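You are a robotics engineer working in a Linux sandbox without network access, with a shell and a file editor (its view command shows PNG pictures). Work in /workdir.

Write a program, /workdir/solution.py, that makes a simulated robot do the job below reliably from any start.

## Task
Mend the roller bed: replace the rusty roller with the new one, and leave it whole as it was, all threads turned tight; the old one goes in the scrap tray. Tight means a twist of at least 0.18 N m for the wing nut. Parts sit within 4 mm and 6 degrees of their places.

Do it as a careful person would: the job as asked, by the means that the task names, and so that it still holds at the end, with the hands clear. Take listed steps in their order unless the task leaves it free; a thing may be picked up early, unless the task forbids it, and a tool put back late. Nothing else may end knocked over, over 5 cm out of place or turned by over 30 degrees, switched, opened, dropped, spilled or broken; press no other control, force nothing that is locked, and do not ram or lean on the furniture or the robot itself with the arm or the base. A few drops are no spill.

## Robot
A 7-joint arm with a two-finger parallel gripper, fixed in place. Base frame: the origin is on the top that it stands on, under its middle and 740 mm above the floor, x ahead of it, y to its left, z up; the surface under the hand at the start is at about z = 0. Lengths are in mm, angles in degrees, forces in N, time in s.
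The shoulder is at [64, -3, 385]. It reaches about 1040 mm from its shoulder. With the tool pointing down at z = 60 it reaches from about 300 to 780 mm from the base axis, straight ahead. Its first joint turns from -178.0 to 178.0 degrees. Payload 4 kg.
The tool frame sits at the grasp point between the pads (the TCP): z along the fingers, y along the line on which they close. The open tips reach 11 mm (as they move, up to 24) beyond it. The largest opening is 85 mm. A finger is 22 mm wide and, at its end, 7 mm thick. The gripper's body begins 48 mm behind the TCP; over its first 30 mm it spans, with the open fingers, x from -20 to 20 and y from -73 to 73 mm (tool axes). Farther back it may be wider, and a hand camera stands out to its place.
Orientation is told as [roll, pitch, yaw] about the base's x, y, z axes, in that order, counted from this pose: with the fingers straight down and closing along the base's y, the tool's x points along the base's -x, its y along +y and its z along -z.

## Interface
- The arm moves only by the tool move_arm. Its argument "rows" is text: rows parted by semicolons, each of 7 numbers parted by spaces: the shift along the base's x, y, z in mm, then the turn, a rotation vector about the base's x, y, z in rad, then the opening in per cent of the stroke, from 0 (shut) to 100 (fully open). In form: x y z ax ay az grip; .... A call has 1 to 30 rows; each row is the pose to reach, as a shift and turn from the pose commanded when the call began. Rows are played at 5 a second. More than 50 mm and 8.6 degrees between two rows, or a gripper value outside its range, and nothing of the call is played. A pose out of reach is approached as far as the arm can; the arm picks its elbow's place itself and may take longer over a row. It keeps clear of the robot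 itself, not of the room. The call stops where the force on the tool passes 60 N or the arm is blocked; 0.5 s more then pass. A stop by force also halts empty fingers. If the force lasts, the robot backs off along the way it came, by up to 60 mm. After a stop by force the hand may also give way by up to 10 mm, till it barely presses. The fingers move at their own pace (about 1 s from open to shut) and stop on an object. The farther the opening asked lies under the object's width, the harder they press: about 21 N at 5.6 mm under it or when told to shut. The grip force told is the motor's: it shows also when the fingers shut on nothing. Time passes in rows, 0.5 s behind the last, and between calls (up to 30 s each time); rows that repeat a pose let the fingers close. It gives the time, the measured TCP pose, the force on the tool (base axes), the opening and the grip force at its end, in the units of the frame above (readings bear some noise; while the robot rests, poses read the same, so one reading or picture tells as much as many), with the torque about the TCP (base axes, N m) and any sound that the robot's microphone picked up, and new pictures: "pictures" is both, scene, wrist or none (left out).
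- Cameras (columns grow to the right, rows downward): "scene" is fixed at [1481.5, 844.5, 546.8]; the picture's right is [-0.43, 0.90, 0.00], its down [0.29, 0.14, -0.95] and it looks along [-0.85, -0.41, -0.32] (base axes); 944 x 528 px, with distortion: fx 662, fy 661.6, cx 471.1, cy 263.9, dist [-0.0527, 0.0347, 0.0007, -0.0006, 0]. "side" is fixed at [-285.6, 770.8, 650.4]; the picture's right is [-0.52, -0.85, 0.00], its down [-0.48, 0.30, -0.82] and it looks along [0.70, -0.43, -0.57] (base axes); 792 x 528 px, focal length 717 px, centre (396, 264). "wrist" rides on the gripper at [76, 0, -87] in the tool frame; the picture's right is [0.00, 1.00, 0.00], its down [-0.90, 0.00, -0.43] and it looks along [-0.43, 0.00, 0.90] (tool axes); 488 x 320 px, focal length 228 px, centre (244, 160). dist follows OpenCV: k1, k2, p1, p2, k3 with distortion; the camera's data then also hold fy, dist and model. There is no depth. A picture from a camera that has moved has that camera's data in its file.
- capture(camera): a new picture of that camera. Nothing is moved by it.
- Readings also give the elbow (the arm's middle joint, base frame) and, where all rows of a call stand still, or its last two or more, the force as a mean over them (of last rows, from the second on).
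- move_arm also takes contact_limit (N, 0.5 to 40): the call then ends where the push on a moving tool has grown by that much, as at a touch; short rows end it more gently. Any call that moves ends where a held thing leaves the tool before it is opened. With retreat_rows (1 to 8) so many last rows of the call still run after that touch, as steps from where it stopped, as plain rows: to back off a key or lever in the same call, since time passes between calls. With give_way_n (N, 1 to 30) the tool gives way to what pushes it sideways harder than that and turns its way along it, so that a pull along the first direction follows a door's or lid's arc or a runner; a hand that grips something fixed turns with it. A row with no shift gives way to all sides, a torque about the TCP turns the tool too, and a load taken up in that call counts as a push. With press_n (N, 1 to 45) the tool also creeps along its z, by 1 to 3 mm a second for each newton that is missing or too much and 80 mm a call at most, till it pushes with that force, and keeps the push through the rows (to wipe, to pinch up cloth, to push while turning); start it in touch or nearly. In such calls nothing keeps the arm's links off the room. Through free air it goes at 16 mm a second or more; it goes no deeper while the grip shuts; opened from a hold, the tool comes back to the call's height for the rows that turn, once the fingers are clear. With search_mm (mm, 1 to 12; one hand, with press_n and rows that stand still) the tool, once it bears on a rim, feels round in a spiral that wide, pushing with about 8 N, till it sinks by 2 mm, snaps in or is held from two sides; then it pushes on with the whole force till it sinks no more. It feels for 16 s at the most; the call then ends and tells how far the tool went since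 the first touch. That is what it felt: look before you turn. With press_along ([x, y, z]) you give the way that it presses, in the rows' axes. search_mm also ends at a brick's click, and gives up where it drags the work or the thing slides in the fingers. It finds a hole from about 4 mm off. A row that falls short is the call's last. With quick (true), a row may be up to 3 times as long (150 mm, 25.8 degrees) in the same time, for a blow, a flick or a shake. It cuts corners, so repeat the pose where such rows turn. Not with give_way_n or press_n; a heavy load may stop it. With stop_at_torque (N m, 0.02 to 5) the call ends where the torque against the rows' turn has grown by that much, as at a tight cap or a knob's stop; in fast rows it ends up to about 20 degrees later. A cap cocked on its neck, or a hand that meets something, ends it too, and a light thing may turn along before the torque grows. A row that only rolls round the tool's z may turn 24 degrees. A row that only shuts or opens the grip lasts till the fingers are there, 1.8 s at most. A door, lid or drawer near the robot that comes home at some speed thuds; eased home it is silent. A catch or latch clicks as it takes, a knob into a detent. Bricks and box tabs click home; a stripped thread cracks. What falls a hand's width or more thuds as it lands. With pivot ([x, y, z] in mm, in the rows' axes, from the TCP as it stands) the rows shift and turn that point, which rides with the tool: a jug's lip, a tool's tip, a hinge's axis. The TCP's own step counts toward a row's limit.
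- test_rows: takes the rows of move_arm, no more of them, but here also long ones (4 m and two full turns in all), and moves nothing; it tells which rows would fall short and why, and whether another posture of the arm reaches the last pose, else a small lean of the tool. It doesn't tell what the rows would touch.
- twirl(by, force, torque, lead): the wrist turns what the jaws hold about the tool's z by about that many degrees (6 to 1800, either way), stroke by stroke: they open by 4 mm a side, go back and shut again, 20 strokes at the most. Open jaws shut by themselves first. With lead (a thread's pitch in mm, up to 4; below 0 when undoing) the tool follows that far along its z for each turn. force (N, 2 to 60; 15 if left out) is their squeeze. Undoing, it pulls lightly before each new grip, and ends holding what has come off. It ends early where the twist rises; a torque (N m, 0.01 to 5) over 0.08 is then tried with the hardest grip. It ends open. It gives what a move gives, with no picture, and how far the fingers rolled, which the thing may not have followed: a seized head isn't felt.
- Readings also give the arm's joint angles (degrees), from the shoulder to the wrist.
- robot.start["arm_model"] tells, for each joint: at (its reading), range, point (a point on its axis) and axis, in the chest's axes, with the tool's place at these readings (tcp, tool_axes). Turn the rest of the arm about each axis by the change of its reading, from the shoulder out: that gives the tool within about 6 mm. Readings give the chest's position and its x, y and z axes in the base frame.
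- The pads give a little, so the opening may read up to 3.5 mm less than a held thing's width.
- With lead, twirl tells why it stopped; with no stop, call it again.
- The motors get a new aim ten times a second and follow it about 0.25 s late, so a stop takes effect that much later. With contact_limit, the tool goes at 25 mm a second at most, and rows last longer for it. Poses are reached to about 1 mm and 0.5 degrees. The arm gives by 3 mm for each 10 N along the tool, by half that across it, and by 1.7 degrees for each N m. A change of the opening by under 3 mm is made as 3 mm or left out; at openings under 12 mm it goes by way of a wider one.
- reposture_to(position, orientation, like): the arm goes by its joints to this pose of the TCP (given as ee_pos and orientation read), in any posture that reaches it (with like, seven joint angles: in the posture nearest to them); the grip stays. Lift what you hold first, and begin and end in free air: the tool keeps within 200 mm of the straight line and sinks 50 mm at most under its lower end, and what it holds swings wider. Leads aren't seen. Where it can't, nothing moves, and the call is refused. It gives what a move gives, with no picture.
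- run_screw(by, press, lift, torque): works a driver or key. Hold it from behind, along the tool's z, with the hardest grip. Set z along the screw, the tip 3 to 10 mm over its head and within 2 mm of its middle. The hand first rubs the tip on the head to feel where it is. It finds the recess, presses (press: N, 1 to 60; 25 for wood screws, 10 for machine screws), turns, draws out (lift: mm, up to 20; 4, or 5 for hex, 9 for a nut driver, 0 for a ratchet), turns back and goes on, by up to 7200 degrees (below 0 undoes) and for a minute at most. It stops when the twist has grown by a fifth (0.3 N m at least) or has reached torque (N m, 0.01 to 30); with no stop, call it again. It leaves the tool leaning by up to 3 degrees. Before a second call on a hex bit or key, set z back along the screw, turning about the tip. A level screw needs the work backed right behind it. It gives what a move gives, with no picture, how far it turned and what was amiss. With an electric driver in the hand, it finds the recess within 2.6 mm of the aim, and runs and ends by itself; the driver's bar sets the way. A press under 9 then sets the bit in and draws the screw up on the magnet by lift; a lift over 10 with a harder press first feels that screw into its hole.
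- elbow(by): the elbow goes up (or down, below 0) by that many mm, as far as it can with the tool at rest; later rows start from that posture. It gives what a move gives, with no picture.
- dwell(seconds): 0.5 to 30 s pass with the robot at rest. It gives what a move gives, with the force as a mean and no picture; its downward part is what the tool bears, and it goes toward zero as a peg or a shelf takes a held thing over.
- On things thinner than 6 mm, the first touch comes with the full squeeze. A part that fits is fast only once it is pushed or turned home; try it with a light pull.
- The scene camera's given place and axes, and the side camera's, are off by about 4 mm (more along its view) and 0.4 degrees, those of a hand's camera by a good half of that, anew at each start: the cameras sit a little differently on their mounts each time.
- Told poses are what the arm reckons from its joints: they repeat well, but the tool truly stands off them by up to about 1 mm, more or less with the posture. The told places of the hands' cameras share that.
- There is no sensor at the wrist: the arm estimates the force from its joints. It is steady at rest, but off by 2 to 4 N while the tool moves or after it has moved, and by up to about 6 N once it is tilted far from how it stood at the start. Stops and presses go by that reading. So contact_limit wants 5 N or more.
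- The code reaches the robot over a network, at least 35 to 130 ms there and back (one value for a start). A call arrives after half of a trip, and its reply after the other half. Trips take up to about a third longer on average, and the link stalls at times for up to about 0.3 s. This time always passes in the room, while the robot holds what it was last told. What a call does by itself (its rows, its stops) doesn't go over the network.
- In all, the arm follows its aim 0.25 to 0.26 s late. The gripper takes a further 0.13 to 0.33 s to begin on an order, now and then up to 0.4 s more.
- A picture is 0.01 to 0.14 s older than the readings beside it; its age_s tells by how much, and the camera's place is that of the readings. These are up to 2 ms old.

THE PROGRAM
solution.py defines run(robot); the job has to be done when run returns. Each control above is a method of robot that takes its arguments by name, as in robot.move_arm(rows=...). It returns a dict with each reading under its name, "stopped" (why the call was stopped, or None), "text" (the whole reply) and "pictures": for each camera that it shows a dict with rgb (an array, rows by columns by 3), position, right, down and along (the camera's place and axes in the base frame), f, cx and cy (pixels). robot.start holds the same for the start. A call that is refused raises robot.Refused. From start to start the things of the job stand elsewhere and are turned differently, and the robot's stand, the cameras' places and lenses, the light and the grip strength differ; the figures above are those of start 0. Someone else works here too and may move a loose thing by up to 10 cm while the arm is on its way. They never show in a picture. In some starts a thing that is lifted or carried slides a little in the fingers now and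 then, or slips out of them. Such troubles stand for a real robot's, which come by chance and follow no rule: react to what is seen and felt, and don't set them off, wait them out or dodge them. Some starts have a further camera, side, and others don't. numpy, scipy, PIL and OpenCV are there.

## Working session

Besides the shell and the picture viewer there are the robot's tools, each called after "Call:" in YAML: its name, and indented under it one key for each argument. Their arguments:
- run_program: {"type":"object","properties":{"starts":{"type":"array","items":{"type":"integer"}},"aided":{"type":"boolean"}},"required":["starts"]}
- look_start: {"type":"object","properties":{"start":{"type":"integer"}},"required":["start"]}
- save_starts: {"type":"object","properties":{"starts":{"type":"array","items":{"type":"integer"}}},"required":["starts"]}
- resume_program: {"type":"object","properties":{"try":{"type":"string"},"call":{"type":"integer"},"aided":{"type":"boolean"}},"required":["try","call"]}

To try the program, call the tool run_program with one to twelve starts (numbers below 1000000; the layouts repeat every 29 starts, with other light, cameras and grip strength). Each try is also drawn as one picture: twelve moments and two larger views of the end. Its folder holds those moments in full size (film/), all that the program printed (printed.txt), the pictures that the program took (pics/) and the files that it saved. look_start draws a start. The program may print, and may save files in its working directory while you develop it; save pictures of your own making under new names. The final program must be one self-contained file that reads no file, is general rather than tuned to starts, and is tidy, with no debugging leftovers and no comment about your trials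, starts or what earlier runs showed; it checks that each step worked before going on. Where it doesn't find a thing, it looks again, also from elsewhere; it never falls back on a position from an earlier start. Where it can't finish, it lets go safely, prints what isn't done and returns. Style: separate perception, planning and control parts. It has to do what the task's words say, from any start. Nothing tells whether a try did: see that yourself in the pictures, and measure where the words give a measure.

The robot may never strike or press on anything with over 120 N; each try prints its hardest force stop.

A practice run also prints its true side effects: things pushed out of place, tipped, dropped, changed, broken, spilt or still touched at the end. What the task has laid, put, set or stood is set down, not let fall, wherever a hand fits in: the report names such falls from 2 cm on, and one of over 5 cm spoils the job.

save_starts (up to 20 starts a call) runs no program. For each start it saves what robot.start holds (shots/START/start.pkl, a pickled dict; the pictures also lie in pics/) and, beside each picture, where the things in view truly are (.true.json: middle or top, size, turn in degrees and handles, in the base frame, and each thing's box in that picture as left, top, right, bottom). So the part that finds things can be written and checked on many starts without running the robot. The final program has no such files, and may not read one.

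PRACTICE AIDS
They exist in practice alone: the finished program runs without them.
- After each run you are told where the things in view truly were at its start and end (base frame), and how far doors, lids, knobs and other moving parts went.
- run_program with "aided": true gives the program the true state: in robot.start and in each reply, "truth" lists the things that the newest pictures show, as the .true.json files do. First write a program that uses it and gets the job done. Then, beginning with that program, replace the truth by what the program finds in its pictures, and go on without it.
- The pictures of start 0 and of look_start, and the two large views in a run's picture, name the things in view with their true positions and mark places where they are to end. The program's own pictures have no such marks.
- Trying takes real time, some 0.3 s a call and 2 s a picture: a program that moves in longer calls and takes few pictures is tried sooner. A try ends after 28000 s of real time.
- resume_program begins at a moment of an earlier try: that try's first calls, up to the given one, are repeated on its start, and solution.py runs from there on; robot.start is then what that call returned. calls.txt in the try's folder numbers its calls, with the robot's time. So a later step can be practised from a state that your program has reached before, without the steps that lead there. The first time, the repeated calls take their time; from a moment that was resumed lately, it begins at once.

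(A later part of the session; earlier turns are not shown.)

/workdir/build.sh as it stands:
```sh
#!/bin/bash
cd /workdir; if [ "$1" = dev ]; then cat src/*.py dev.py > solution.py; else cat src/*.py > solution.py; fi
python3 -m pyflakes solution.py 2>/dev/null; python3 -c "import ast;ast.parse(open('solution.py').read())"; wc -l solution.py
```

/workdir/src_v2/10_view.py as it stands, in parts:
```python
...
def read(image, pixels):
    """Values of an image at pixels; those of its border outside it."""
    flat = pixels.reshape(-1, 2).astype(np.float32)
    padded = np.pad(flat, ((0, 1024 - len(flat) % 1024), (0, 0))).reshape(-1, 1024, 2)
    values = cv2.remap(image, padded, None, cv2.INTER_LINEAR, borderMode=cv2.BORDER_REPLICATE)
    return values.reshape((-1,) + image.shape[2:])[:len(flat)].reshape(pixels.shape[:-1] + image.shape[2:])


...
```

```bash
cd /workdir && cat src/45_nuts.py src/50_job.py; cat dev.py
```

```text
# ======================================================================================
# Skills: the wing nuts
# ======================================================================================

def on_stud(nut):
    return nut.pose.distance(nut.seat) < THREAD_TOP - BRIDGE_TOP + 1


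class NutTurner:
    """Turns a wing nut on its stud in half turns of the wrist, gripping the hub along the wings."""

    SWING, OPENING = 90.0, 50.0
    THREAD_ANGLE = 360 * (THREAD_TOP - BRIDGE_TOP) / PITCH
    AIMED_TWIST, LEAST_TWIST = 0.6, 0.35

    def __init__(self, worker, nut):
        self.worker, self.arm, self.nut = worker, worker.arm, nut

    def tool_at(self, angle, foot):
        """The tool at a wrist angle, on the nut with its foot at this height."""
        stud = self.nut.seat.p
        return hand_down((stud[0], stud[1], max(foot, stud[2]) + NUT.grip[2]), bearing(stud) + angle)

    def grip(self):
        if not 13 < self.arm.set_opening(0) < NUT_SIZE[0] + 3:
            raise Lost(self.nut)

    def reach(self):
        """Come down on the nut on its stud and grip it."""
        arm, worker, foot = self.arm, self.worker, self.nut.pose.p[2]
        arm.set_opening(self.OPENING)
        worker.travel(self.tool_at(0, foot).raised(HOVER))
        wings = find_wings(arm.look(), self.nut.pose)
        tool = self.tool_at(wrap(wings - bearing(self.nut.seat.p) + 10, 180) - 10, foot)
        worker.travel(tool.raised(HOVER))
        arm.feel(tool, worker.PUSH)
        if arm.pose.distance(tool) > 3.5:
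            raise Blocked("the fingers do not get down to the wing nut")
        self.grip()

    def felt_on_stud(self):
        """Whether a nut that was lost over its stud has fallen onto it."""
        nut, last = self.nut, self.nut.pose
        if np.linalg.norm((last.p - nut.seat.p)[:2]) > 25:
            return False
        try:
            nut.pose, nut.lost = nut.seat.at_height(THREAD_TOP), False
            self.reach()
        except Setback:
            nut.pose, nut.lost = last, True
        self.worker.back_off()
        return not nut.lost

    def regrip(self, angle, foot):
        """Let go, turn the wrist back to an angle and take the nut again."""
        self.worker.held = None
        self.arm.set_opening(self.OPENING)
        if self.arm.aim.tilt < 179:
            self.arm.move(self.tool_at(wrist_angle(self.arm.aim), foot))
        if self.arm.roll(angle - wrist_angle(self.arm.aim)):
            self.arm.settle()
        self.arm.move(self.tool_at(angle, foot))
        self.grip()

    def rises(self):
        """Whether the nut follows a light pull; if it does not, the hand goes back down."""
        arm, aim, before = self.arm, self.arm.aim, self.arm.pose.p[2]
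        for pull in (3, 5.5, 8):
            arm.move(aim.raised(pull))
            if arm.pose.p[2] - before > 1.5:
                return True
            if arm.lift < -4:
                break
        arm.move(aim)
        return False

    def undo(self):
        """Turn the nut off its thread and lift it off the stud."""
        arm, foot = self.arm, self.nut.pose.p[2]
        self.reach()
        for stroke in range(int(2 * self.THREAD_ANGLE / 180)):
            angle = self.SWING - wrist_angle(arm.aim)
            if not arm.roll(angle, PITCH * angle / 360, step=20 if stroke else 10, stop_at_torque=2.0):
                raise Trouble("the wing nut is seized")
            foot = min(foot + PITCH * angle / 360, THREAD_TOP)
            self.nut.pose = self.nut.seat.at_height(foot)
            if foot > THREAD_TOP - 2.3 and self.rises() and self.lift_off():
                return
            self.regrip(-self.SWING, foot)
        raise Trouble("the wing nut does not come off")

    def lift_off(self):
        worker, aim = self.worker, self.arm.aim
        worker.held, worker.hold = self.nut, usual_hold(NUT)
        if worker.feel(aim.at_height(STUD_TOP + 12 + NUT.grip[2]), worker.PUSH):
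            return True
        self.arm.move(aim.raised(-3))
        return False

    def bring(self):
        """Take the nut, from the bench or where it lies loose on its stud, and hold it over the thread."""
        worker = self.worker
        if on_stud(self.nut):
            self.reach()
            worker.held, worker.hold = self.nut, usual_hold(NUT)
            return
        worker.take(self.nut, lambda hold: 0.0)
        heading = (self.tool_at(self.SWING, THREAD_TOP) @ worker.hold).yaw
        if not worker.hover_over(Pose.flat(*self.nut.seat.p[:2], heading, THREAD_TOP), STUD_TOP + 12 - THREAD_TOP):
            raise Setback("the wing nut cannot be put on as it is held")

    def swing_to(self, angle, sink=0.0):
        """Turn the hand about the stud."""
        start, shares = self.arm.aim, np.linspace(0, 1, 25)[1:]
        by = angle - wrist_angle(start)
        if abs(by) > 20:
            self.arm.follow([start.swung(self.nut.seat.p, turn("z", by * t)).raised(-sink * t) for t in shares], stop_at_torque=0.6)
        self.worker.check_hold()

    def put_on(self):
        """Feel the nut down onto its thread and turn it till the thread has caught."""
        arm, worker = self.arm, self.worker
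        self.bring()
        for _ in range(3):
            self.swing_to(self.SWING)
            tool = arm.aim.raised(THREAD_TOP - worker.held_pose.p[2])
            worker.feel(tool.raised(-3), worker.TOUCH)
            if arm.pose.p[2] > tool.p[2] + 2:
                worker.feel(arm.aim.raised(-4), worker.TOUCH)
            if arm.pose.p[2] > tool.p[2] + 3.5:
                arm.seek_hole(worker.TOUCH, 6)
            self.swing_to(-self.SWING, sink=PITCH)
            if not self.rises():
                worker.held, self.nut.pose = None, self.nut.seat.at_height(THREAD_TOP)
                return
        raise Setback("the wing nut does not catch the thread")

    def tighten(self):
        """Turn a nut that has caught down the thread till it is tight."""
        arm, turned = self.arm, 90.0
        while turned < 2 * self.THREAD_ANGLE:
            self.regrip(self.SWING, THREAD_TOP - PITCH * turned / 360)
            step = 20 if turned < 0.8 * self.THREAD_ANGLE else 8
            arm.roll(-2 * self.SWING, -PITCH / 2, step, stop_at_torque=0.45)
            while arm.twist < self.AIMED_TWIST and wrist_angle(arm.aim) > 3 - self.SWING:
                arm.roll(-6 if arm.twist < 0.25 else -3)
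            turned += self.SWING - wrist_angle(arm.aim)
            if arm.twist >= self.AIMED_TWIST:
                held_against = arm.twist
                arm.set_opening(self.OPENING)
                if held_against - arm.twist > self.LEAST_TWIST:
                    arm.move(arm.aim.raised(HOVER))
                    if turned < 0.7 * self.THREAD_ANGLE:
                        raise Trouble("the wing nut jams before it is down")
                    self.nut.pose = self.nut.seat
                    return
        raise Trouble("the wing nut does not get tight")


# ======================================================================================
# The job
# ======================================================================================

class Job:
    """Takes stock and does the steps in their order."""

    def __init__(self, robot):
        self.arm, self.world = Arm(robot), World()
        self.worker = Worker(self.arm, self.world)
        self.nuts, self.guides = [], []
        self.bridge = self.rusty = self.new = self.tray = None

    # ---- taking stock ----

    def overview(self, point, angle):
        """A view from high over a point, or None if the arm cannot get there."""
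        arm = self.arm
        outward = unit((point - SHOULDER) * (1, 1, 0))
        radius = np.clip(np.linalg.norm((point - SHOULDER)[:2]), 330, 630)
        tool = hand_down(SHOULDER + radius * outward, bearing(point) + angle).at_height(HIGH_UP)
        if not (arm.move(within_reach(arm.aim.at_height(HIGH_UP))) and arm.follow(arc(arm.aim, tool, 45))):
            return None
        arm.settle()
        return arm.look()

    def first_sight_of_bed(self):
        arm = self.arm
        views = [View(picture) for picture in arm.robot.start["pictures"].values()]
        for _ in range(2):
            places = [pose.p for pose in spot_bed(views)[:3]]
            places += [SHOULDER + turn("z", swing) @ (arm.aim.p - SHOULDER) for swing in (0, -25, 25)]
            for place in places:
                view = self.overview(place, 0)
                bed = view and find_bed(view)
                if bed:
                    return bed
            views = arm.fixed_views()
        raise Trouble("the roller bed is nowhere to be seen")

    def find_around_bed(self, views, kind, needed):
        """A thing that stands around the bed; if it is needed and not in the views, look from other places."""
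        bed, known = self.world.bed, self.world.boxes()

        def seek(some, centre, radius, least=SURE):
            return search([view.behind(known) for view in some], kind, centre, radius, least)

        pose = seek(views, bed.p, 560 if kind is TRAY else 460)
        if needed:
            for x, (y, angle) in itertools.product((330, -330), ((120, 90), (-80, -90))):
                view = None if pose else self.overview(bed((x, y, 0)), angle)
                if view:
                    views.append(view)
                    pose = seek(views[::-1], bed((x, y, 0)), 330)
            pose = pose or seek(views, bed.p, 560, FAINT)
            if pose is None:
                raise Trouble(f"the {kind.name} is nowhere to be seen")
        return pose and Thing(kind, pose)

    def survey(self):
        """Find the bed and all around it, and plan where the parts that come off will wait."""
        arm, world = self.arm, self.world
        arm.set_opening(Arm.STROKE)
        arm.move(within_reach(arm.aim.at_height(HIGH_UP)))
        arm.unwind()
        bed = self.first_sight_of_bed()
        views = [view for view in (self.overview(bed.p, angle) for angle in (-95, 0, 95)) if view]
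        bed, arm.mount = calibrate(views, bed)
        self.take_stock(views, bed)
        for nut, angle in zip(self.nuts, (70, -70)):
            self.worker.travel(hand_down(nut.pose.p + (0, 0, 60), bearing(nut.pose.p) + angle))
            views.append(arm.look())
        bed, arm.mount = calibrate(views, bed)
        self.take_stock(views, bed)
        self.look_over_tray(views)
        world.bench = Bench(views, bed)
        plan_waiting(world, self.guides + [self.bridge], self.nuts)

    def look_over_tray(self, views):
        """From the side the tray shows only its far rims, and those may be hidden; from above it shows both ends."""
        tray, known = self.tray, self.world.boxes(self.tray)
        above = self.worker.look_from(tray.pose.p, 290, tray.pose.yaw + 90, tray)
        if above:
            tray.pose = search([above] + [view.behind(known) for view in views], TRAY, tray.pose.p, 150) or tray.pose

    def take_stock(self, views, bed):
        def part(kind, x, y, yaw, z):
            seat = bed @ Pose.flat(x, y, yaw, z)
            return Thing(kind, seat, seat)

        world, slot = self.world, find_rusty_slot(views, bed)
        self.nuts = [part(NUT, 0, y, 0, BRIDGE_TOP) for y in (-RAIL_Y, RAIL_Y)]
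        self.guides = [part(GUIDE, 0, y, 0, RAIL_TOP) for y in (-RAIL_Y, RAIL_Y)]
        self.bridge, self.rusty = part(BRIDGE, 0, 0, 90, GUIDE_TOP), part(RUSTY_ROLLER, slot, 0, 90, SLOT_Z)
        world.bed, world.things = bed, self.nuts + self.guides + [self.bridge, self.rusty]
        world.fixed = STAND_BOXES + moved(FRAME_BOXES, bed)
        world.fixed += [box for x in SLOTS_X if x != slot for box in part(NEW_ROLLER, x, 0, 90, SLOT_Z).boxes]
        found = {}
        for kind in (LEAFLET, TRAY, NEW_ROLLER, REST):
            found[kind] = self.find_around_bed(views, kind, needed=kind in (TRAY, NEW_ROLLER))
            world.things += [found[kind]] if found[kind] else []
        self.tray, self.new = found[TRAY], found[NEW_ROLLER]
        self.new.seat = self.rusty.seat
        if found[LEAFLET]:      # the guide beside it goes first, which leaves the bed's open side to the hand
            self.guides.sort(key=lambda guide: guide.seat.distance(found[LEAFLET].pose))
        if not found[REST] and self.new.pose.p[2] > ROLLER_RADIUS + 4:
            world.things.append(Thing(REST, self.new.pose.at_height(0)))

    # ---- the steps ----

    def persist(self, thing, step):
        """Do a step till it has worked. After a setback, first find the thing again and stand it up."""
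        worker, setback = self.worker, None
        for _ in range(14):
            try:
                if worker.held:
                    worker.park()
                worker.mend_posture()
                if thing.lost and not (thing.kind is NUT and NutTurner(worker, thing).felt_on_stud()):
                    worker.locate(thing)
                if thing.kind.upright:
                    worker.stand_up(thing)
                else:
                    step(thing)
                    return
            except Setback as latest:
                setback = latest
                worker.back_off()
        raise Trouble(setback or f"the {thing.kind.name} does not stand up")

    def setting_cost(self, thing, goal):
        return lambda hold: plan_setting(self.world, thing, hold, goal)[0] if goal else 0.0

    def remove(self, thing):
        if thing.parking and thing.pose.near(thing.parking, 20, 45 if thing.kind is NUT else 5):
            return
        if thing.kind is NUT and on_stud(thing):
            NutTurner(self.worker, thing).undo()
        else:
            self.worker.take(thing, self.setting_cost(thing, thing.parking))
        self.worker.park()

    def in_tray(self, pose):
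        ends = self.tray.pose.local(pose(grid((-ROLLER_BODY / 2, ROLLER_BODY / 2), [0], [0])))
        return bool(np.all(np.abs(ends) < np.multiply(TRAY_SIZE, (0.5, 0.5, 0.9))))

    def scrap(self, roller):
        if not self.in_tray(roller.pose):
            self.worker.take(roller, lambda hold: plan_scrapping(self.world, roller, hold, self.tray)[0])
            self.lay_in_tray(roller)
            roller.pose = self.worker.see_again(roller)
            if not self.in_tray(roller.pose):
                raise Lost(roller)

    def lay_in_tray(self, roller):
        arm, worker, tray = self.arm, self.worker, self.tray
        for _ in range(4):
            _, pose = plan_scrapping(self.world, roller, worker.hold, tray)
            if pose is None:
                break
            worker.travel((pose @ worker.hold.inverse()).raised(HOVER))
            seen = recheck([worker.look_for(tray)], TRAY, tray.pose)
            if seen and seen.near(tray.pose, 4, 2):
                worker.inspect()
                tool = pose @ worker.hold.inverse()
                worker.feel(tool, worker.TOUCH)
                if arm.pose.p[2] > tool.p[2] + 2:
                    worker.feel(tool, worker.TOUCH)
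                worker.inspect()
                if worker.held_pose.near(level(roller.kind, pose), 7, 5):
                    worker.let_go(spare=8)
                    roller.pose = level(roller.kind, pose).at_height(TRAY_FLOOR + ROLLER_RADIUS)
                    return
                worker.feel(tool.raised(HOVER), worker.PULL)
            if seen:
                tray.pose = seen
            else:
                worker.locate(tray)
        raise Setback("the rusty roller could not be laid in the tray")

    def fit(self, thing):
        worker = self.worker
        if not thing.seated:
            worker.take(thing, self.setting_cost(thing, thing.seat))
            worker.insert()
            if not worker.in_seat(thing, worker.see_again(thing)):
                raise Lost(thing)
        thing.pose, thing.parking = thing.seat, None

    def fasten(self, nut):
        turner = NutTurner(self.worker, nut)
        turner.put_on()
        turner.tighten()
        nut.parking = None

    def steps(self):
        """What is to be done, in order: (in words, thing, step)."""
        return ([("take off a wing nut", nut, self.remove) for nut in self.nuts]
                + [("take off the bridge", self.bridge, self.remove)]
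                + [("take off a side guide", guide, self.remove) for guide in self.guides]
                + [("lay the rusty roller in the scrap tray", self.rusty, self.scrap),
                   ("fit the new roller", self.new, self.fit)]
                + [("put back a side guide", guide, self.fit) for guide in self.guides]
                + [("put back the bridge", self.bridge, self.fit)]
                + [("turn a wing nut on and tight", nut, self.fasten) for nut in self.nuts])

    def withdraw(self):
        """Set down what is held, open the fingers and take the hand up and clear."""
        arm, worker = self.arm, self.worker
        try:
            if worker.held:
                worker.park()
        except Trouble:
            arm.feel(arm.aim.at_height(NUT.grip[2]), worker.TOUCH)
        worker.held = None
        worker.back_off()
        arm.move(within_reach(arm.aim.at_height(max(arm.aim.p[2], 260))))

    def run(self):
        to_do = [("find the things and mend the bed",)]
        try:
            self.survey()
            to_do = self.steps()
            while to_do:
                self.persist(*to_do[0][1:])
                to_do.pop(0)
        except Trouble as trouble:
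            print(f"Stopped: {trouble}. Not done: " + "; ".join(step[0] for step in to_do) + ".")
        else:
            print("The roller bed is mended.")
        self.withdraw()


def run(robot):
    Job(robot).run()


# ---- development logging ----
import time as _time, pickle as _pickle, traceback as _tb
np.set_printoptions(precision=1, suppress=True, linewidth=220)
_L = open('log.txt', 'w'); _C = open('all.txt', 'w'); _S = dict(depth=0, n=0, job=None, looks=[], ev=[])
def _log(*a): print('  ' * _S['depth'] + ' '.join(str(x) for x in a), file=_L, flush=True)
def _p(p):
    if p is None or p is False: return str(p)
    return '%s%s' % (p.p, Rotation.from_matrix(p.R).as_euler('xyz', degrees=True))
def _h(h): return 'None' if h is None else '%s%s' % (h.p, Rotation.from_matrix(TOOL_DOWN.T @ turn('z', 180) @ h.R).as_rotvec(degrees=True))
_note = Arm.note
def _note2(self, r):
    _note(self, r); _S['n'] += 1
    print('#%d t%.1f' % (_S['n'] - 1, r['t']), _p(self.pose), 'aim', _p(getattr(self, 'aim', None)), 'F', r['force'], 'T', r['wrist_torque'], 'w', self.width, np.array(r['joint angles']).round(), (r['stopped'] or '')[:60], file=_C, flush=True)
    if _S['n'] > 1 and (r['stopped'] or r.get('sounds') or r.get('sound')):
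        _log('#%d t%.0f' % (_S['n'] - 1, r['t']), self.pose.p, 'F', r['force'], 'Tz', self.twist, 'w', self.width, (r['stopped'] or '')[:110], r.get('sounds') or r.get('sound') or '')
Arm.note = _note2
_play = Arm.play
def _play2(self, *a, **k):
    r = _play(self, *a, **k)
    if not r and not self.reading['stopped']: _log('SHORT #%d' % (_S['n'] - 1), _p(self.pose), self.reading['text'][:420].replace('\n', ' | '))
    return r
Arm.play = _play2
_look = Arm.look
def _look2(self):
    v = _look(self); w = _S['job'].worker
    _S['looks'].append(dict(n=_S['n'] - 1, pic={k: x for k, x in self.reading['pictures']['wrist'].items() if k != 'rgb'}, mount=self.mount, tool=(self.pose.p, self.pose.R), width=self.width,
        truth=self.reading.get('truth'), held=w.held and w.held.kind.name, hold=w.held and (w.hold.p, w.hold.R)))
    return v
Arm.look = _look2
def _true(kind, pose):
    T = _S['job'].arm.reading.get('truth') or []
    name = {'bridge': 'gauge bridge'}.get(kind.name, kind.name)
    if kind.upright: kind, pose = kind.upright, pose @ kind.standing
    T = [t for t in T if t['name'] == name]
    if not T or pose is None: return ''
    c = pose((0, 0, 0 if kind.round else kind.boxes[0].high[2] / 2))
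    t = min(T, key=lambda t: np.linalg.norm(c - t['centre']))
    return 'ERR %s yaw %.1f tilt %s' % (c - t['centre'], wrap(pose.yaw - t['yaw'] - (0 if kind in (NUT, GUIDE) else 90), 180), t['tilt'])
def _wrap(cls, name, show=None):
    f = getattr(cls, name)
    def g(self, *a, **k):
        th = [x for x in a if isinstance(x, Thing)]
        _log('>', name, th[0].kind.name if th else '', '#%d' % (_S['n'] - 1)); _S['depth'] += 1
        if name in ('locate', 'stand_up', 'draw_free'): _S['ev'].append('%s %s #%d' % (name, th[0].kind.name, _S['n'] - 1))
        if name == 'back_off': _S['ev'].append('back #%d' % (_S['n'] - 1))
        _S['q'] = 0
        try:
            r = f(self, *a, **k)
            if show: _log('=', show(self, r, *a))
            return r
        except Exception as e:
            _log('!', repr(e)); raise
        finally: _S['depth'] -= 1
    setattr(cls, name, g)
def _after(cls, name, show):
    f = getattr(cls, name)
    def g(self, *a, **k):
        _S['q'] = 0; r = f(self, *a, **k); _log(name, '#%d' % (_S['n'] - 1), show(self, r, *a)); return r
    setattr(cls, name, g)
_fit = fit_edges
def fit_edges(*a, **k):
    r = _fit(*a, **k); _S['q'] = max(r[1], _S.get('q', 0)); return r
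_after(Worker, 'inspect', lambda s, r: '%s q%.2f %s %s' % (r, _S['q'], _h(s.hold), _true(s.held.kind, s.arm.pose @ s.hold)))
_after(Worker, 'still_there', lambda s, r, t, g, d: '%s q%.2f %s %s' % (r, _S['q'], _p(g.pose), _true(t.kind, g.pose)))
_wrap(Worker, 'see_again', lambda s, r, t: 'q%.2f %s %s' % (_S['q'], t.seat and _p(t.seat.inverse() @ r), _true(t.kind, r)))
_after(NutTurner, 'rises', lambda s, r: '%s %s' % (r, s.arm.pose.p))
_after(NutTurner, 'grip', lambda s, r: '%s w%s' % (s.arm.pose.p - s.nut.seat.p, s.arm.width))
for _n in ('take', 'park', 'let_go', 'lift', 'stand_up', 'back_off', 'draw_free'): _wrap(Worker, _n)
_unflip = Arm.unflip_wrist
def _unflip2(self):
    _S['ev'].append('UNFLIP #%d' % (_S['n'] - 1)); _unflip(self)
Arm.unflip_wrist = _unflip2
_wrap(Worker, 'insert', lambda s, r, *a: r)
_wrap(Worker, 'locate', lambda s, r, t: '%s %s %s' % ('TOPPLED' if t.kind.upright else '', _p(t.pose), _true(t.kind, t.pose)))
for _n in ('undo', 'put_on', 'tighten', 'felt_on_stud', 'reach', 'bring'): _wrap(NutTurner, _n, lambda s, r: r)
for _n in ('remove', 'scrap', 'fit', 'fasten', 'lay_in_tray'): _wrap(Job, _n)
_wrap(Job, 'survey', lambda s, r: '%s mount %s\n' % (_p(s.world.bed), s.arm.mount) + '\n'.join('    %s %s -> %s' % (t.kind.name, _p(t.pose), _p(t.parking)) for t in s.world.things))
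_ch = Worker.check_hold
def _ch2(self):
    try: _ch(self)
    except Lost as e:
        _S['ev'].append('DROP %s #%d z%.0f' % (str(e)[4:16], _S['n'] - 1, self.arm.pose.p[2])); raise
Worker.check_hold = _ch2
def run(robot):
    _S['job'] = Job(robot)
    try: _S['job'].run()
    except Exception: print(_tb.format_exc()[-700:])
    print('; '.join(_S['ev']), 'calls', _S['n'], 't', _S['job'].arm.reading['t'])
    _pickle.dump(_S['looks'], open('looks.pkl', 'wb'))
```

```bash
cd /workdir && cat > unused.py <<'E'
import ast,re,collections,glob
src=''.join(open(f).read() for f in sorted(glob.glob('src/*.py')))
t=ast.parse(src)
loads=collections.Counter()
for n in ast.walk(t):
    if isinstance(n,ast.Name) and isinstance(n.ctx,ast.Load): loads[n.id]+=1
    if isinstance(n,ast.Attribute) and isinstance(n.ctx,ast.Load): loads[n.attr]+=1
for n in ast.walk(t):
    if isinstance(n,(ast.FunctionDef,ast.ClassDef)) and not loads[n.name] and not n.name.startswith('__'): print('def',n.name,n.lineno)
    if isinstance(n,ast.Name) and isinstance(n.ctx,ast.Store) and not loads[n.id] and n.id!='_': print('name',n.id,n.lineno)
    if isinstance(n,ast.Attribute) and isinstance(n.ctx,ast.Store) and not loads[n.attr]: print('attr',n.attr,n.lineno)
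    if isinstance(n,(ast.Import,ast.ImportFrom)):
        for a in n.names:
            if not loads[a.asname or a.name]: print('import',a.name)
    if isinstance(n,ast.FunctionDef):
        used={m.id for m in ast.walk(n) if isinstance(m,ast.Name) and isinstance(m.ctx,ast.Load)}
        for a in n.args.args:
            if a.arg not in used and a.arg!='self': print('arg',n.name,a.arg)
        for m in ast.walk(n):
            if isinstance(m,ast.Name) and isinstance(m.ctx,ast.Store) and m.id not in used and m.id!='_': print('local',n.name,m.id)
# undefined
import builtins
defined=set(dir(builtins))
for n in ast.walk(t):
    if isinstance(n,(ast.FunctionDef,ast.ClassDef)): defined.add(n.name)
    if isinstance(n,ast.Name) and isinstance(n.ctx,ast.Store): defined.add(n.id)
    if isinstance(n,ast.arg): defined.add(n.arg)
    if isinstance(n,ast.ExceptHandler) and n.name: defined.add(n.name)
    if isinstance(n,(ast.Import,ast.ImportFrom)):
        for a in n.names: defined.add(a.asname or a.name)
for n in ast.walk(t):
    if isinstance(n,ast.Name) and n.id not in defined: print('UNDEFINED',n.id,n.lineno)
L=[len(l) for l in src.split('\n')]
print('lines',len(L),'>120:',sum(l>120 for l in L),'>130:',sum(l>130 for l in L),'max',max(L))
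E
python3 unused.py; awk 'length>120 {print FILENAME": "FNR": "length}' src/*.py | wc -l; cp -r src src_v3
```

```text
arg nut_outline eye
arg upturned_nut_outline eye
arg rest_outline eye
arg leaflet_outline eye
lines 2222 >120: 43 >130: 6 max 134
43
```

```bash
cd /workdir && ./build.sh
```

```text
2221 solution.py
```

Call:
run_program:
  starts: [100,101,102,103,104,105,106,107,108,109]

```text
start 100: the program ran to its end; ended at 936 s after 542 calls; force stops 0; side effects: none; picture: runs/043_start100/film.png
truly, at the start (base frame, mm): roller middle [229.0, -342.0, 47.0], turned -45.0 degrees; roller middle [274.0, -387.0, 47.0], turned -45.0 degrees; new roller middle [147.0, -232.0, 27.0], turned -45.0 degrees; roller middle [365.0, -478.0, 47.0], turned -45.0 degrees; side guide middle [230.0, -477.0, 68.0], turned -45.0 degrees; side guide middle [364.0, -343.0, 68.0], turned -45.0 degrees; gauge bridge middle [297.0, -410.0, 97.0], turned -45.0 degrees; wing nut middle [230.0, -477.0, 123.0], turned -45.0 degrees; wing nut middle [364.0, -343.0, 123.0], turned -45.0 degrees; rusty roller middle [320.0, -433.0, 47.0], turned -45.0 degrees; bed scrap top [565.0, -712.0, 4.0], turned -13.0 degrees; leaflet middle [488.0, -144.0, 133.0], turned -30.0 degrees
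truly, at the end (base frame, mm): roller middle [229.0, -342.0, 47.0], turned -45.0 degrees; roller middle [274.0, -387.0, 47.0], turned -45.0 degrees; new roller middle [320.0, -434.0, 47.0], turned 135.0 degrees; roller middle [365.0, -478.0, 47.0], turned -45.0 degrees; side guide middle [230.0, -478.0, 68.0], turned -45.0 degrees; side guide middle [364.0, -344.0, 68.0], turned -45.0 degrees; gauge bridge middle [297.0, -411.0, 97.0], turned -45.0 degrees; wing nut middle [230.0, -477.0, 123.0], turned -20.0 degrees; wing nut middle [364.0, -343.0, 123.0], turned -6.0 degrees; rusty roller middle [593.0, -718.0, 23.0], turned 167.0 degrees; bed scrap top [565.0, -712.0, 4.0], turned -13.0 degrees
The roller bed is mended.

start 101: the program ran to its end; ended at 1014 s after 563 calls; force stops 0; side effects: none; picture: runs/043_start101/film.png
truly, at the start (base frame, mm): roller middle [236.0, 335.0, 47.0], turned 45.0 degrees; roller middle [281.0, 380.0, 47.0], turned 45.0 degrees; new roller middle [125.0, 253.0, 27.0], turned 45.0 degrees; roller middle [372.0, 471.0, 47.0], turned 45.0 degrees; side guide middle [371.0, 336.0, 68.0], turned 45.0 degrees; side guide middle [237.0, 470.0, 68.0], turned 45.0 degrees; gauge bridge middle [304.0, 403.0, 97.0], turned 45.0 degrees; wing nut middle [371.0, 336.0, 123.0], turned 45.0 degrees; wing nut middle [237.0, 470.0, 123.0], turned 45.0 degrees; rusty roller middle [327.0, 426.0, 47.0], turned 45.0 degrees; bed scrap top [496.0, 731.0, 4.0], turned 72.0 degrees
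truly, at the end (base frame, mm): roller middle [236.0, 335.0, 47.0], turned 45.0 degrees; roller middle [281.0, 380.0, 47.0], turned 45.0 degrees; new roller middle [327.0, 425.0, 47.0], turned 45.0 degrees; roller middle [372.0, 471.0, 47.0], turned 45.0 degrees; side guide middle [372.0, 337.0, 68.0], turned 45.0 degrees; side guide middle [237.0, 471.0, 68.0], turned 45.0 degrees; gauge bridge middle [305.0, 403.0, 97.0], turned 45.0 degrees; wing nut middle [371.0, 336.0, 123.0], turned -114.0 degrees; wing nut middle [237.0, 470.0, 123.0], turned 96.0 degrees; rusty roller middle [504.0, 756.0, 23.0], turned 72.0 degrees; bed scrap top [496.0, 731.0, 4.0], turned 72.0 degrees; leaflet middle [-3.0, 588.0, 133.0], turned 47.0 degrees; scrap tray middle [496.0, 731.0, 20.0], turned 72.0 degrees
The roller bed is mended.

start 102: the program ran to its end; ended at 1079 s after 636 calls; force stops 0; side effects: none; picture: runs/043_start102/film.png
truly, at the start (base frame, mm): roller middle [201.0, 300.0, 47.0], turned 45.0 degrees; roller middle [246.0, 345.0, 47.0], turned 45.0 degrees; new roller middle [66.0, 435.0, 19.0], turned -23.0 degrees; roller middle [336.0, 436.0, 47.0], turned 45.0 degrees; side guide middle [336.0, 301.0, 68.0], turned 45.0 degrees; side guide middle [201.0, 435.0, 68.0], turned 45.0 degrees; gauge bridge middle [269.0, 368.0, 97.0], turned 45.0 degrees; wing nut middle [336.0, 301.0, 123.0], turned 45.0 degrees; wing nut middle [201.0, 435.0, 123.0], turned 45.0 degrees; rusty roller middle [291.0, 390.0, 47.0], turned 45.0 degrees; bed scrap top [414.0, 637.0, 4.0], turned 28.0 degrees; leaflet middle [35.0, 671.0, 133.0], turned 45.0 degrees
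truly, at the end (base frame, mm): roller middle [201.0, 300.0, 47.0], turned 45.0 degrees; roller middle [246.0, 345.0, 47.0], turned 45.0 degrees; new roller middle [291.0, 390.0, 47.0], turned 45.0 degrees; roller middle [336.0, 436.0, 47.0], turned 45.0 degrees; side guide middle [336.0, 301.0, 68.0], turned 45.0 degrees; side guide middle [202.0, 436.0, 68.0], turned 45.0 degrees; gauge bridge middle [269.0, 369.0, 97.0], turned 45.0 degrees; wing nut middle [336.0, 301.0, 123.0], turned 72.0 degrees; wing nut middle [201.0, 435.0, 123.0], turned 116.0 degrees; rusty roller middle [407.0, 633.0, 23.0], turned 28.0 degrees; bed scrap top [414.0, 637.0, 4.0], turned 28.0 degrees; leaflet middle [35.0, 671.0, 133.0], turned 45.0 degrees; scrap tray middle [414.0, 637.0, 20.0], turned 28.0 degrees
The roller bed is mended.

start 103: the program ran to its end; ended at 749 s after 390 calls; force stops 0; side effects: bed guide1 on the floor; picture: runs/043_start103/film.png
truly, at the start (base frame, mm): roller middle [655.0, -117.0, 47.0], turned 135.0 degrees; roller middle [610.0, -72.0, 47.0], turned 135.0 degrees; new roller middle [737.0, -228.0, 27.0], turned 135.0 degrees; roller middle [519.0, 19.0, 47.0], turned 135.0 degrees; side guide middle [654.0, 18.0, 68.0], turned 135.0 degrees; side guide middle [520.0, -116.0, 68.0], turned 135.0 degrees; gauge bridge middle [587.0, -49.0, 97.0], turned 135.0 degrees; wing nut middle [654.0, 18.0, 123.0], turned 135.0 degrees; wing nut middle [520.0, -116.0, 123.0], turned 135.0 degrees; rusty roller middle [564.0, -27.0, 47.0], turned 135.0 degrees; bed scrap top [340.0, 127.0, 4.0], turned 124.0 degrees; leaflet middle [432.0, -290.0, 133.0], turned 144.0 degrees
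truly, at the end (base frame, mm): roller middle [655.0, -117.0, 47.0], turned 135.0 degrees; roller middle [610.0, -72.0, 47.0], turned 135.0 degrees; new roller middle [566.0, -26.0, 47.0], turned 135.0 degrees; roller middle [519.0, 19.0, 47.0], turned 135.0 degrees; side guide middle [882.0, 404.0, -728.0], turned 29.0 degrees; side guide middle [520.0, -117.0, 68.0], turned 135.0 degrees; gauge bridge middle [314.0, 263.0, 15.0], turned 128.0 degrees; wing nut middle [731.0, 39.0, 11.0], turned -104.0 degrees; wing nut middle [538.0, -202.0, 11.0], turned -137.0 degrees; rusty roller middle [339.0, 129.0, 23.0], turned 124.0 degrees; bed scrap top [340.0, 127.0, 4.0], turned 124.0 degrees; scrap tray middle [340.0, 127.0, 20.0], turned 124.0 degrees; leaflet middle [432.0, -290.0, 133.0], turned 144.0 degrees
Stopped: the side guide is nowhere to be seen. Not done: put back a side guide; put back the bridge; turn a wing nut on and tight; turn a wing nut on and tight.

start 104: the program ran to its end; ended at 951 s after 531 calls; force stops 0; side effects: none; picture: runs/043_start104/film.png
truly, at the start (base frame, mm): roller middle [330.0, 404.0, 47.0], turned 90.0 degrees; roller middle [330.0, 468.0, 47.0], turned 90.0 degrees; new roller middle [310.0, 267.0, 27.0], turned 90.0 degrees; roller middle [330.0, 596.0, 47.0], turned 90.0 degrees; side guide middle [425.0, 500.0, 68.0], turned 90.0 degrees; side guide middle [235.0, 500.0, 68.0], turned 90.0 degrees; gauge bridge middle [330.0, 500.0, 97.0], turned 90.0 degrees; wing nut middle [425.0, 500.0, 123.0], turned 90.0 degrees; wing nut middle [235.0, 500.0, 123.0], turned 90.0 degrees; rusty roller middle [330.0, 532.0, 47.0], turned 90.0 degrees; bed scrap top [174.0, 823.0, 4.0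], turned 86.0 degrees; leaflet middle [-2.0, 454.0, 133.0], turned 93.0 degrees
truly, at the end (base frame, mm): roller middle [330.0, 404.0, 47.0], turned 90.0 degrees; roller middle [330.0, 468.0, 47.0], turned 90.0 degrees; new roller middle [332.0, 533.0, 47.0], turned 90.0 degrees; roller middle [330.0, 596.0, 47.0], turned 90.0 degrees; side guide middle [426.0, 501.0, 68.0], turned 90.0 degrees; side guide middle [235.0, 501.0, 68.0], turned 90.0 degrees; gauge bridge middle [330.0, 500.0, 97.0], turned 90.0 degrees; wing nut middle [425.0, 500.0, 123.0], turned -68.0 degrees; wing nut middle [235.0, 500.0, 123.0], turned -61.0 degrees; rusty roller middle [172.0, 805.0, 23.0], turned -94.0 degrees; bed scrap top [174.0, 823.0, 4.0], turned 86.0 degrees; leaflet middle [-2.0, 454.0, 133.0], turned 93.0 degrees; scrap tray middle [174.0, 823.0, 20.0], turned 86.0 degrees
The roller bed is mended.

start 105: the program ran to its end; ended at 932 s after 531 calls; force stops 0; side effects: none; picture: runs/043_start105/film.png
truly, at the start (base frame, mm): roller middle [655.0, -188.0, 47.0], turned 135.0 degrees; roller middle [610.0, -143.0, 47.0], turned 135.0 degrees; new roller middle [737.0, -299.0, 27.0], turned 135.0 degrees; roller middle [519.0, -52.0, 47.0], turned 135.0 degrees; side guide middle [654.0, -53.0, 68.0], turned 135.0 degrees; side guide middle [520.0, -187.0, 68.0], turned 135.0 degrees; gauge bridge middle [587.0, -120.0, 97.0], turned 135.0 degrees; wing nut middle [654.0, -53.0, 123.0], turned 135.0 degrees; wing nut middle [520.0, -187.0, 123.0], turned 135.0 degrees; rusty roller middle [564.0, -98.0, 47.0], turned 135.0 degrees; bed scrap top [345.0, 140.0, 4.0], turned 117.0 degrees; leaflet middle [357.0, -326.0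, 133.0], turned 128.0 degrees
truly, at the end (base frame, mm): roller middle [655.0, -188.0, 47.0], turned 135.0 degrees; roller middle [610.0, -143.0, 47.0], turned 135.0 degrees; new roller middle [566.0, -97.0, 47.0], turned -45.0 degrees; roller middle [519.0, -52.0, 47.0], turned 135.0 degrees; side guide middle [655.0, -52.0, 68.0], turned 135.0 degrees; side guide middle [520.0, -187.0, 68.0], turned 135.0 degrees; gauge bridge middle [587.0, -120.0, 97.0], turned 135.0 degrees; wing nut middle [654.0, -53.0, 123.0], turned -138.0 degrees; wing nut middle [520.0, -187.0, 123.0], turned -123.0 degrees; rusty roller middle [344.0, 142.0, 23.0], turned 117.0 degrees; bed scrap top [345.0, 140.0, 4.0], turned 117.0 degrees; leaflet middle [357.0, -326.0, 133.0], turned 128.0 degrees; scrap tray middle [345.0, 140.0, 20.0], turned 117.0 degrees
The roller bed is mended.

start 106: the program ran to its end; ended at 1017 s after 556 calls; force stops 0; side effects: none; picture: runs/043_start106/film.png
truly, at the start (base frame, mm): roller middle [259.0, 655.0, 47.0], turned -135.0 degrees; roller middle [214.0, 610.0, 47.0], turned -135.0 degrees; new roller middle [369.0, 737.0, 27.0], turned -135.0 degrees; roller middle [123.0, 519.0, 47.0], turned -135.0 degrees; side guide middle [124.0, 654.0, 68.0], turned -135.0 degrees; side guide middle [258.0, 520.0, 68.0], turned -135.0 degrees; gauge bridge middle [191.0, 587.0, 97.0], turned -135.0 degrees; wing nut middle [124.0, 654.0, 123.0], turned -135.0 degrees; wing nut middle [258.0, 520.0, 123.0], turned -135.0 degrees; rusty roller middle [168.0, 564.0, 47.0], turned -135.0 degrees; bed scrap top [28.0, 312.0, 4.0], turned -105.0 degrees; scrap tray middle [28.0, 312.0, 20.0], turned -105.0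 degrees; leaflet middle [470.0, 404.0, 133.0], turned -121.0 degrees
truly, at the end (base frame, mm): roller middle [259.0, 655.0, 47.0], turned -135.0 degrees; roller middle [214.0, 610.0, 47.0], turned -135.0 degrees; new roller middle [168.0, 565.0, 47.0], turned -135.0 degrees; roller middle [123.0, 519.0, 47.0], turned -135.0 degrees; side guide middle [124.0, 655.0, 68.0], turned -135.0 degrees; side guide middle [258.0, 519.0, 68.0], turned -135.0 degrees; gauge bridge middle [190.0, 588.0, 97.0], turned -135.0 degrees; wing nut middle [124.0, 654.0, 123.0], turned -46.0 degrees; wing nut middle [258.0, 520.0, 123.0], turned 116.0 degrees; rusty roller middle [28.0, 314.0, 23.0], turned -104.0 degrees; bed scrap top [28.0, 312.0, 4.0], turned -105.0 degrees; scrap tray middle [28.0, 312.0, 20.0], turned -105.0 degrees
The roller bed is mended.

start 107: the program ran to its end; ended at 15 s after 21 calls; force stops 0; side effects: none; picture: runs/043_start107/film.png
truly, at the start (base frame, mm): roller middle [236.0, 335.0, 47.0], turned 45.0 degrees; roller middle [281.0, 380.0, 47.0], turned 45.0 degrees; new roller middle [197.0, 253.0, 22.0], turned 54.0 degrees; roller middle [372.0, 471.0, 47.0], turned 45.0 degrees; side guide middle [371.0, 336.0, 68.0], turned 45.0 degrees; side guide middle [237.0, 470.0, 68.0], turned 45.0 degrees; gauge bridge middle [304.0, 403.0, 97.0], turned 45.0 degrees; wing nut middle [371.0, 336.0, 123.0], turned 45.0 degrees; wing nut middle [237.0, 470.0, 123.0], turned 45.0 degrees; rusty roller middle [327.0, 426.0, 47.0], turned 45.0 degrees; bed scrap top [488.0, 729.0, 4.0], turned 63.0 degrees; leaflet middle [66.0, 647.0, 133.0], turned 50.0 degrees
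truly, at the end (base frame, mm): roller middle [236.0, 335.0, 47.0], turned 45.0 degrees; roller middle [281.0, 380.0, 47.0], turned 45.0 degrees; new roller middle [197.0, 253.0, 22.0], turned 54.0 degrees; roller middle [372.0, 471.0, 47.0], turned 45.0 degrees; side guide middle [371.0, 336.0, 68.0], turned 45.0 degrees; side guide middle [237.0, 470.0, 68.0], turned 45.0 degrees; gauge bridge middle [304.0, 403.0, 97.0], turned 45.0 degrees; wing nut middle [371.0, 336.0, 123.0], turned 45.0 degrees; wing nut middle [237.0, 470.0, 123.0], turned 45.0 degrees; rusty roller middle [327.0, 426.0, 47.0], turned 45.0 degrees; bed scrap top [488.0, 729.0, 4.0], turned 63.0 degrees; leaflet middle [66.0, 647.0, 133.0], turned 50.0 degrees
Stopped: the roller bed is nowhere to be seen. Not done: find the things and mend the bed.

start 108: the program ran to its end; ended at 936 s after 538 calls; force stops 0; side effects: none; picture: runs/043_start108/film.png
truly, at the start (base frame, mm): roller middle [655.0, -117.0, 47.0], turned 135.0 degrees; roller middle [610.0, -72.0, 47.0], turned 135.0 degrees; new roller middle [661.0, -235.0, 19.0], turned -39.0 degrees; roller middle [519.0, 19.0, 47.0], turned 135.0 degrees; side guide middle [654.0, 18.0, 68.0], turned 135.0 degrees; side guide middle [520.0, -116.0, 68.0], turned 135.0 degrees; gauge bridge middle [587.0, -49.0, 97.0], turned 135.0 degrees; wing nut middle [654.0, 18.0, 123.0], turned 135.0 degrees; wing nut middle [520.0, -116.0, 123.0], turned 135.0 degrees; rusty roller middle [564.0, -27.0, 47.0], turned 135.0 degrees; bed scrap top [418.0, 149.0, 4.0], turned 143.0 degrees; scrap tray middle [418.0, 149.0, 20.0], turned 143.0 degrees
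truly, at the end (base frame, mm): roller middle [655.0, -117.0, 47.0], turned 135.0 degrees; roller middle [610.0, -72.0, 47.0], turned 135.0 degrees; new roller middle [565.0, -27.0, 47.0], turned 135.0 degrees; roller middle [519.0, 19.0, 47.0], turned 135.0 degrees; side guide middle [654.0, 20.0, 68.0], turned 135.0 degrees; side guide middle [520.0, -116.0, 68.0], turned 135.0 degrees; gauge bridge middle [587.0, -49.0, 97.0], turned 135.0 degrees; wing nut middle [654.0, 18.0, 123.0], turned -133.0 degrees; wing nut middle [520.0, -116.0, 123.0], turned 23.0 degrees; rusty roller middle [417.0, 150.0, 23.0], turned 143.0 degrees; bed scrap top [418.0, 149.0, 4.0], turned 143.0 degrees; leaflet middle [324.0, -265.0, 133.0], turned 137.0 degrees; scrap tray middle [418.0, 149.0, 20.0], turned 143.0 degrees
The roller bed is mended.

start 109: the program ran to its end; ended at 925 s after 526 calls; force stops 0; side effects: none; picture: runs/043_start109/film.png
truly, at the start (base frame, mm): roller middle [655.0, -117.0, 47.0], turned 135.0 degrees; roller middle [610.0, -72.0, 47.0], turned 135.0 degrees; new roller middle [737.0, -228.0, 27.0], turned 135.0 degrees; roller middle [519.0, 19.0, 47.0], turned 135.0 degrees; side guide middle [654.0, 18.0, 68.0], turned 135.0 degrees; side guide middle [520.0, -116.0, 68.0], turned 135.0 degrees; gauge bridge middle [587.0, -49.0, 97.0], turned 135.0 degrees; wing nut middle [654.0, 18.0, 123.0], turned 135.0 degrees; wing nut middle [520.0, -116.0, 123.0], turned 135.0 degrees; rusty roller middle [564.0, -27.0, 47.0], turned 135.0 degrees; bed scrap top [365.0, 133.0, 4.0], turned 141.0 degrees; scrap tray middle [365.0, 133.0, 20.0], turned 141.0 degrees
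truly, at the end (base frame, mm): roller middle [655.0, -117.0, 47.0], turned 135.0 degrees; roller middle [610.0, -72.0, 47.0], turned 135.0 degrees; new roller middle [565.0, -25.0, 47.0], turned 135.0 degrees; roller middle [519.0, 19.0, 47.0], turned 135.0 degrees; side guide middle [655.0, 18.0, 68.0], turned 135.0 degrees; side guide middle [520.0, -116.0, 68.0], turned 135.0 degrees; gauge bridge middle [588.0, -50.0, 97.0], turned 135.0 degrees; wing nut middle [654.0, 18.0, 123.0], turned -127.0 degrees; wing nut middle [520.0, -116.0, 123.0], turned 37.0 degrees; rusty roller middle [363.0, 135.0, 23.0], turned 141.0 degrees; bed scrap top [365.0, 133.0, 4.0], turned 141.0 degrees; leaflet middle [308.0, -268.0, 133.0], turned 132.0 degrees; scrap tray middle [365.0, 133.0, 20.0], turned 141.0 degrees
The roller bed is mended.
```

View /workdir/runs/043_start107/film.png

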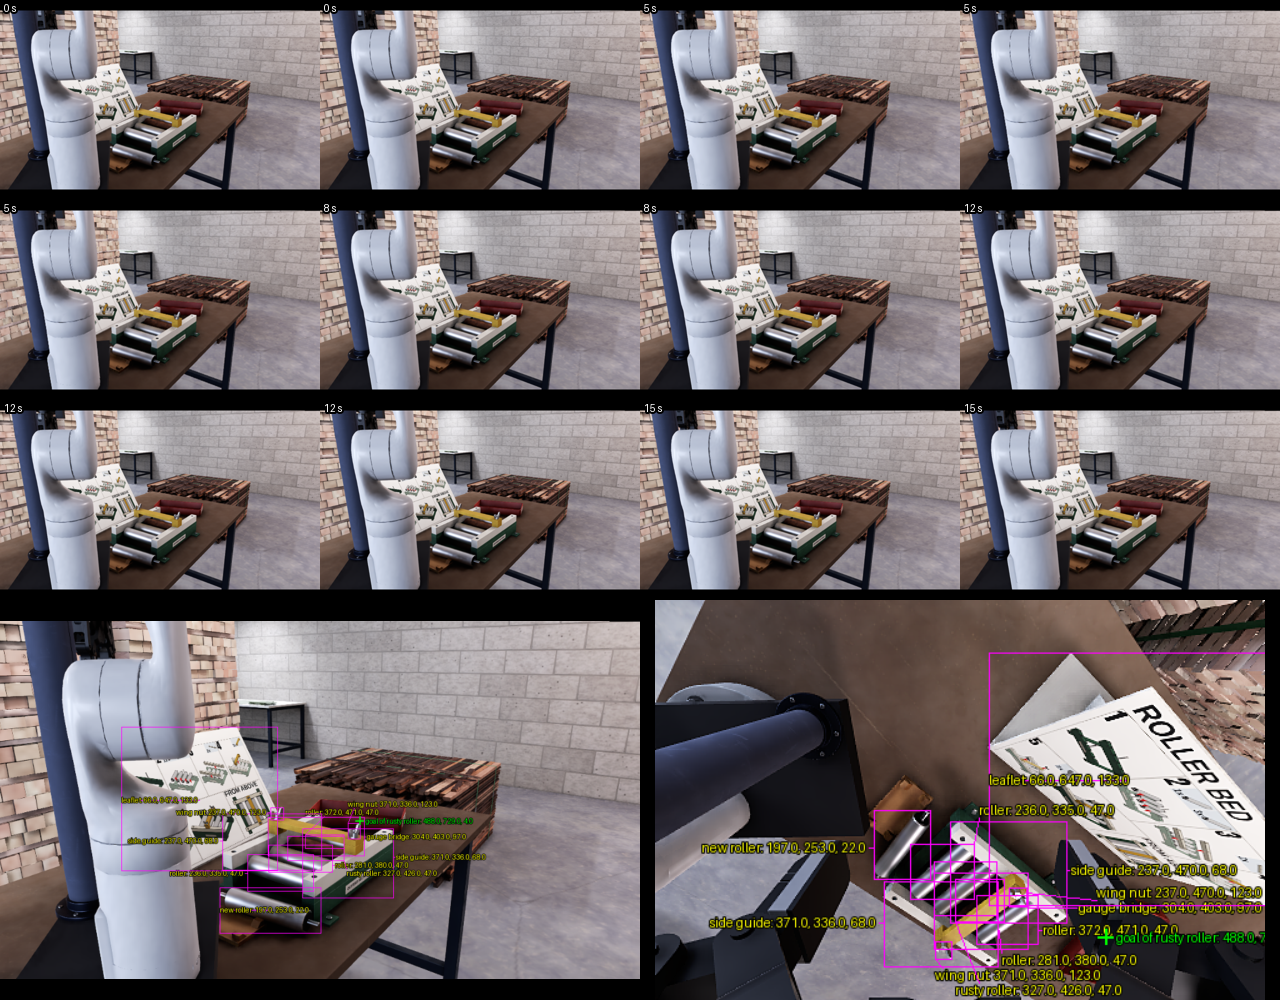

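```bash
cd /workdir; ls runs/043_start107 runs/043_start107/pics; cut -c1-250 runs/043_start107/calls.txt; cat lib.py
```

```text
runs/043_start107:
calls.txt
film
film.png
pics
printed.txt
solution.py

runs/043_start107/pics:
000_scene.json
000_scene.png
000_side.json
000_side.png
000_wrist.json
000_wrist.png
011_scene.json
011_scene.png
012_side.json
012_side.png
019_scene.json
019_scene.png
020_side.json
020_side.png
1 1.2 s move_arm
2 2.0 s move_arm
3 2.8 s move_arm
4 3.7 s move_arm
5 4.5 s move_arm
6 5.2 s move_arm
7 6.0 s move_arm
8 6.8 s move_arm
9 7.6 s move_arm
10 7.7 s capture
11 7.7 s capture
12 8.7 s move_arm
13 9.4 s move_arm
14 10.2 s move_arm
15 10.9 s move_arm
16 11.7 s move_arm
17 12.4 s move_arm
18 12.5 s capture
19 12.6 s capture
20 14.2 s move_arm
21 15.0 s move_arm
import glob,pickle,numpy as np,cv2,time,util,mont
exec(''.join(open(f).read() for f in sorted(glob.glob('/workdir/src/*.py'))),globals())
def surveys():
    for f in sorted(glob.glob('/workdir/runs/01[34]_start*/survey.pkl')):
        yield int(f.split('start')[1].split('/')[0]),pickle.load(open(f,'rb'))
def tr(T,name): return [t for t in T if t['name']==name]
def draw(view,pose,outline,k=2,col=(0,0,255),im=None):
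    if im is None: im=cv2.resize(np.asarray(view.picture['rgb'])[...,::-1].copy(),None,fx=k,fy=k,interpolation=cv2.INTER_CUBIC)
    for e in outline(pose.local(view.camera.p)):
        for u in view.project(pose(e.points)):
            cv2.circle(im,tuple(np.round(((u+.5)*k-.5)*16).astype(int).tolist()),12,col,-1,cv2.LINE_AA,4)
    return im
def sview(d,mount=np.zeros(6)):
    T=tool_pose(d['reading'])
    return View(d['pic'],mount).behind(moved(finger_boxes(d['reading']['gripper_width']),T),True)
import os
def fitted():
    if os.path.exists('/workdir/v/fitted.pkl'): F=pickle.load(open('/workdir/v/fitted.pkl','rb'))
    else: F={}
    for i,S in surveys():
        if i not in F:
            vs=[sview(d) for d in S['data']]
            r1,q1=fit_edges(vs[:1],bed_outline,spot_bed(vs[:1])[0],(10,10,0,0,0,5))
            p,q=fit_edges(vs,bed_outline,r1,(5,5,1,.2,.2,2),mount_slack=(2.5,2.5,2.5,.3,.3,.3))
            F[i]=(p.p,p.R,vs[0].mount); pickle.dump(F,open('/workdir/v/fitted.pkl','wb'))
        T=util.load(i)[1]+[t for d in S['data'] for t in d['truth']]; p=Pose(*F[i][:2])
        if p.local(tr(T,'rusty roller')[0]['centre'])[0]<0: p=p@Pose.flat(0,0,180)
        yield i,S,[sview(d,F[i][2]) for d in S['data']],p,T
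def looks(run):
    d=sorted(glob.glob('/workdir/runs/%s*'%run))[0]
    L=pickle.load(open(d+'/looks.pkl','rb'))
    F=sorted(glob.glob(d+'/pics/*_wrist.png'),key=lambda f:int(os.path.basename(f).split('_')[0]))
    F=[f for f in F if not os.path.basename(f).startswith('000')]
    F=F[len(F)-len(L):] if len(F)>len(L) else F
    for l,f in zip(L,F):
        l['file']=f; l['T']=Pose(*l['tool'])
    return {l['n']:l for l in L}
def lview(l,mask=True,mount=None):
    pic=dict(l['pic'],rgb=cv2.imread(l['file'])[...,::-1])
    v=View(pic,l['mount'] if mount is None else mount); v.picture=pic
    return v.behind(moved(finger_boxes(l['width']),l['T']),True) if mask else v
```

```bash
cd /workdir && ./build.sh dev
```

```text
2312 solution.py
```

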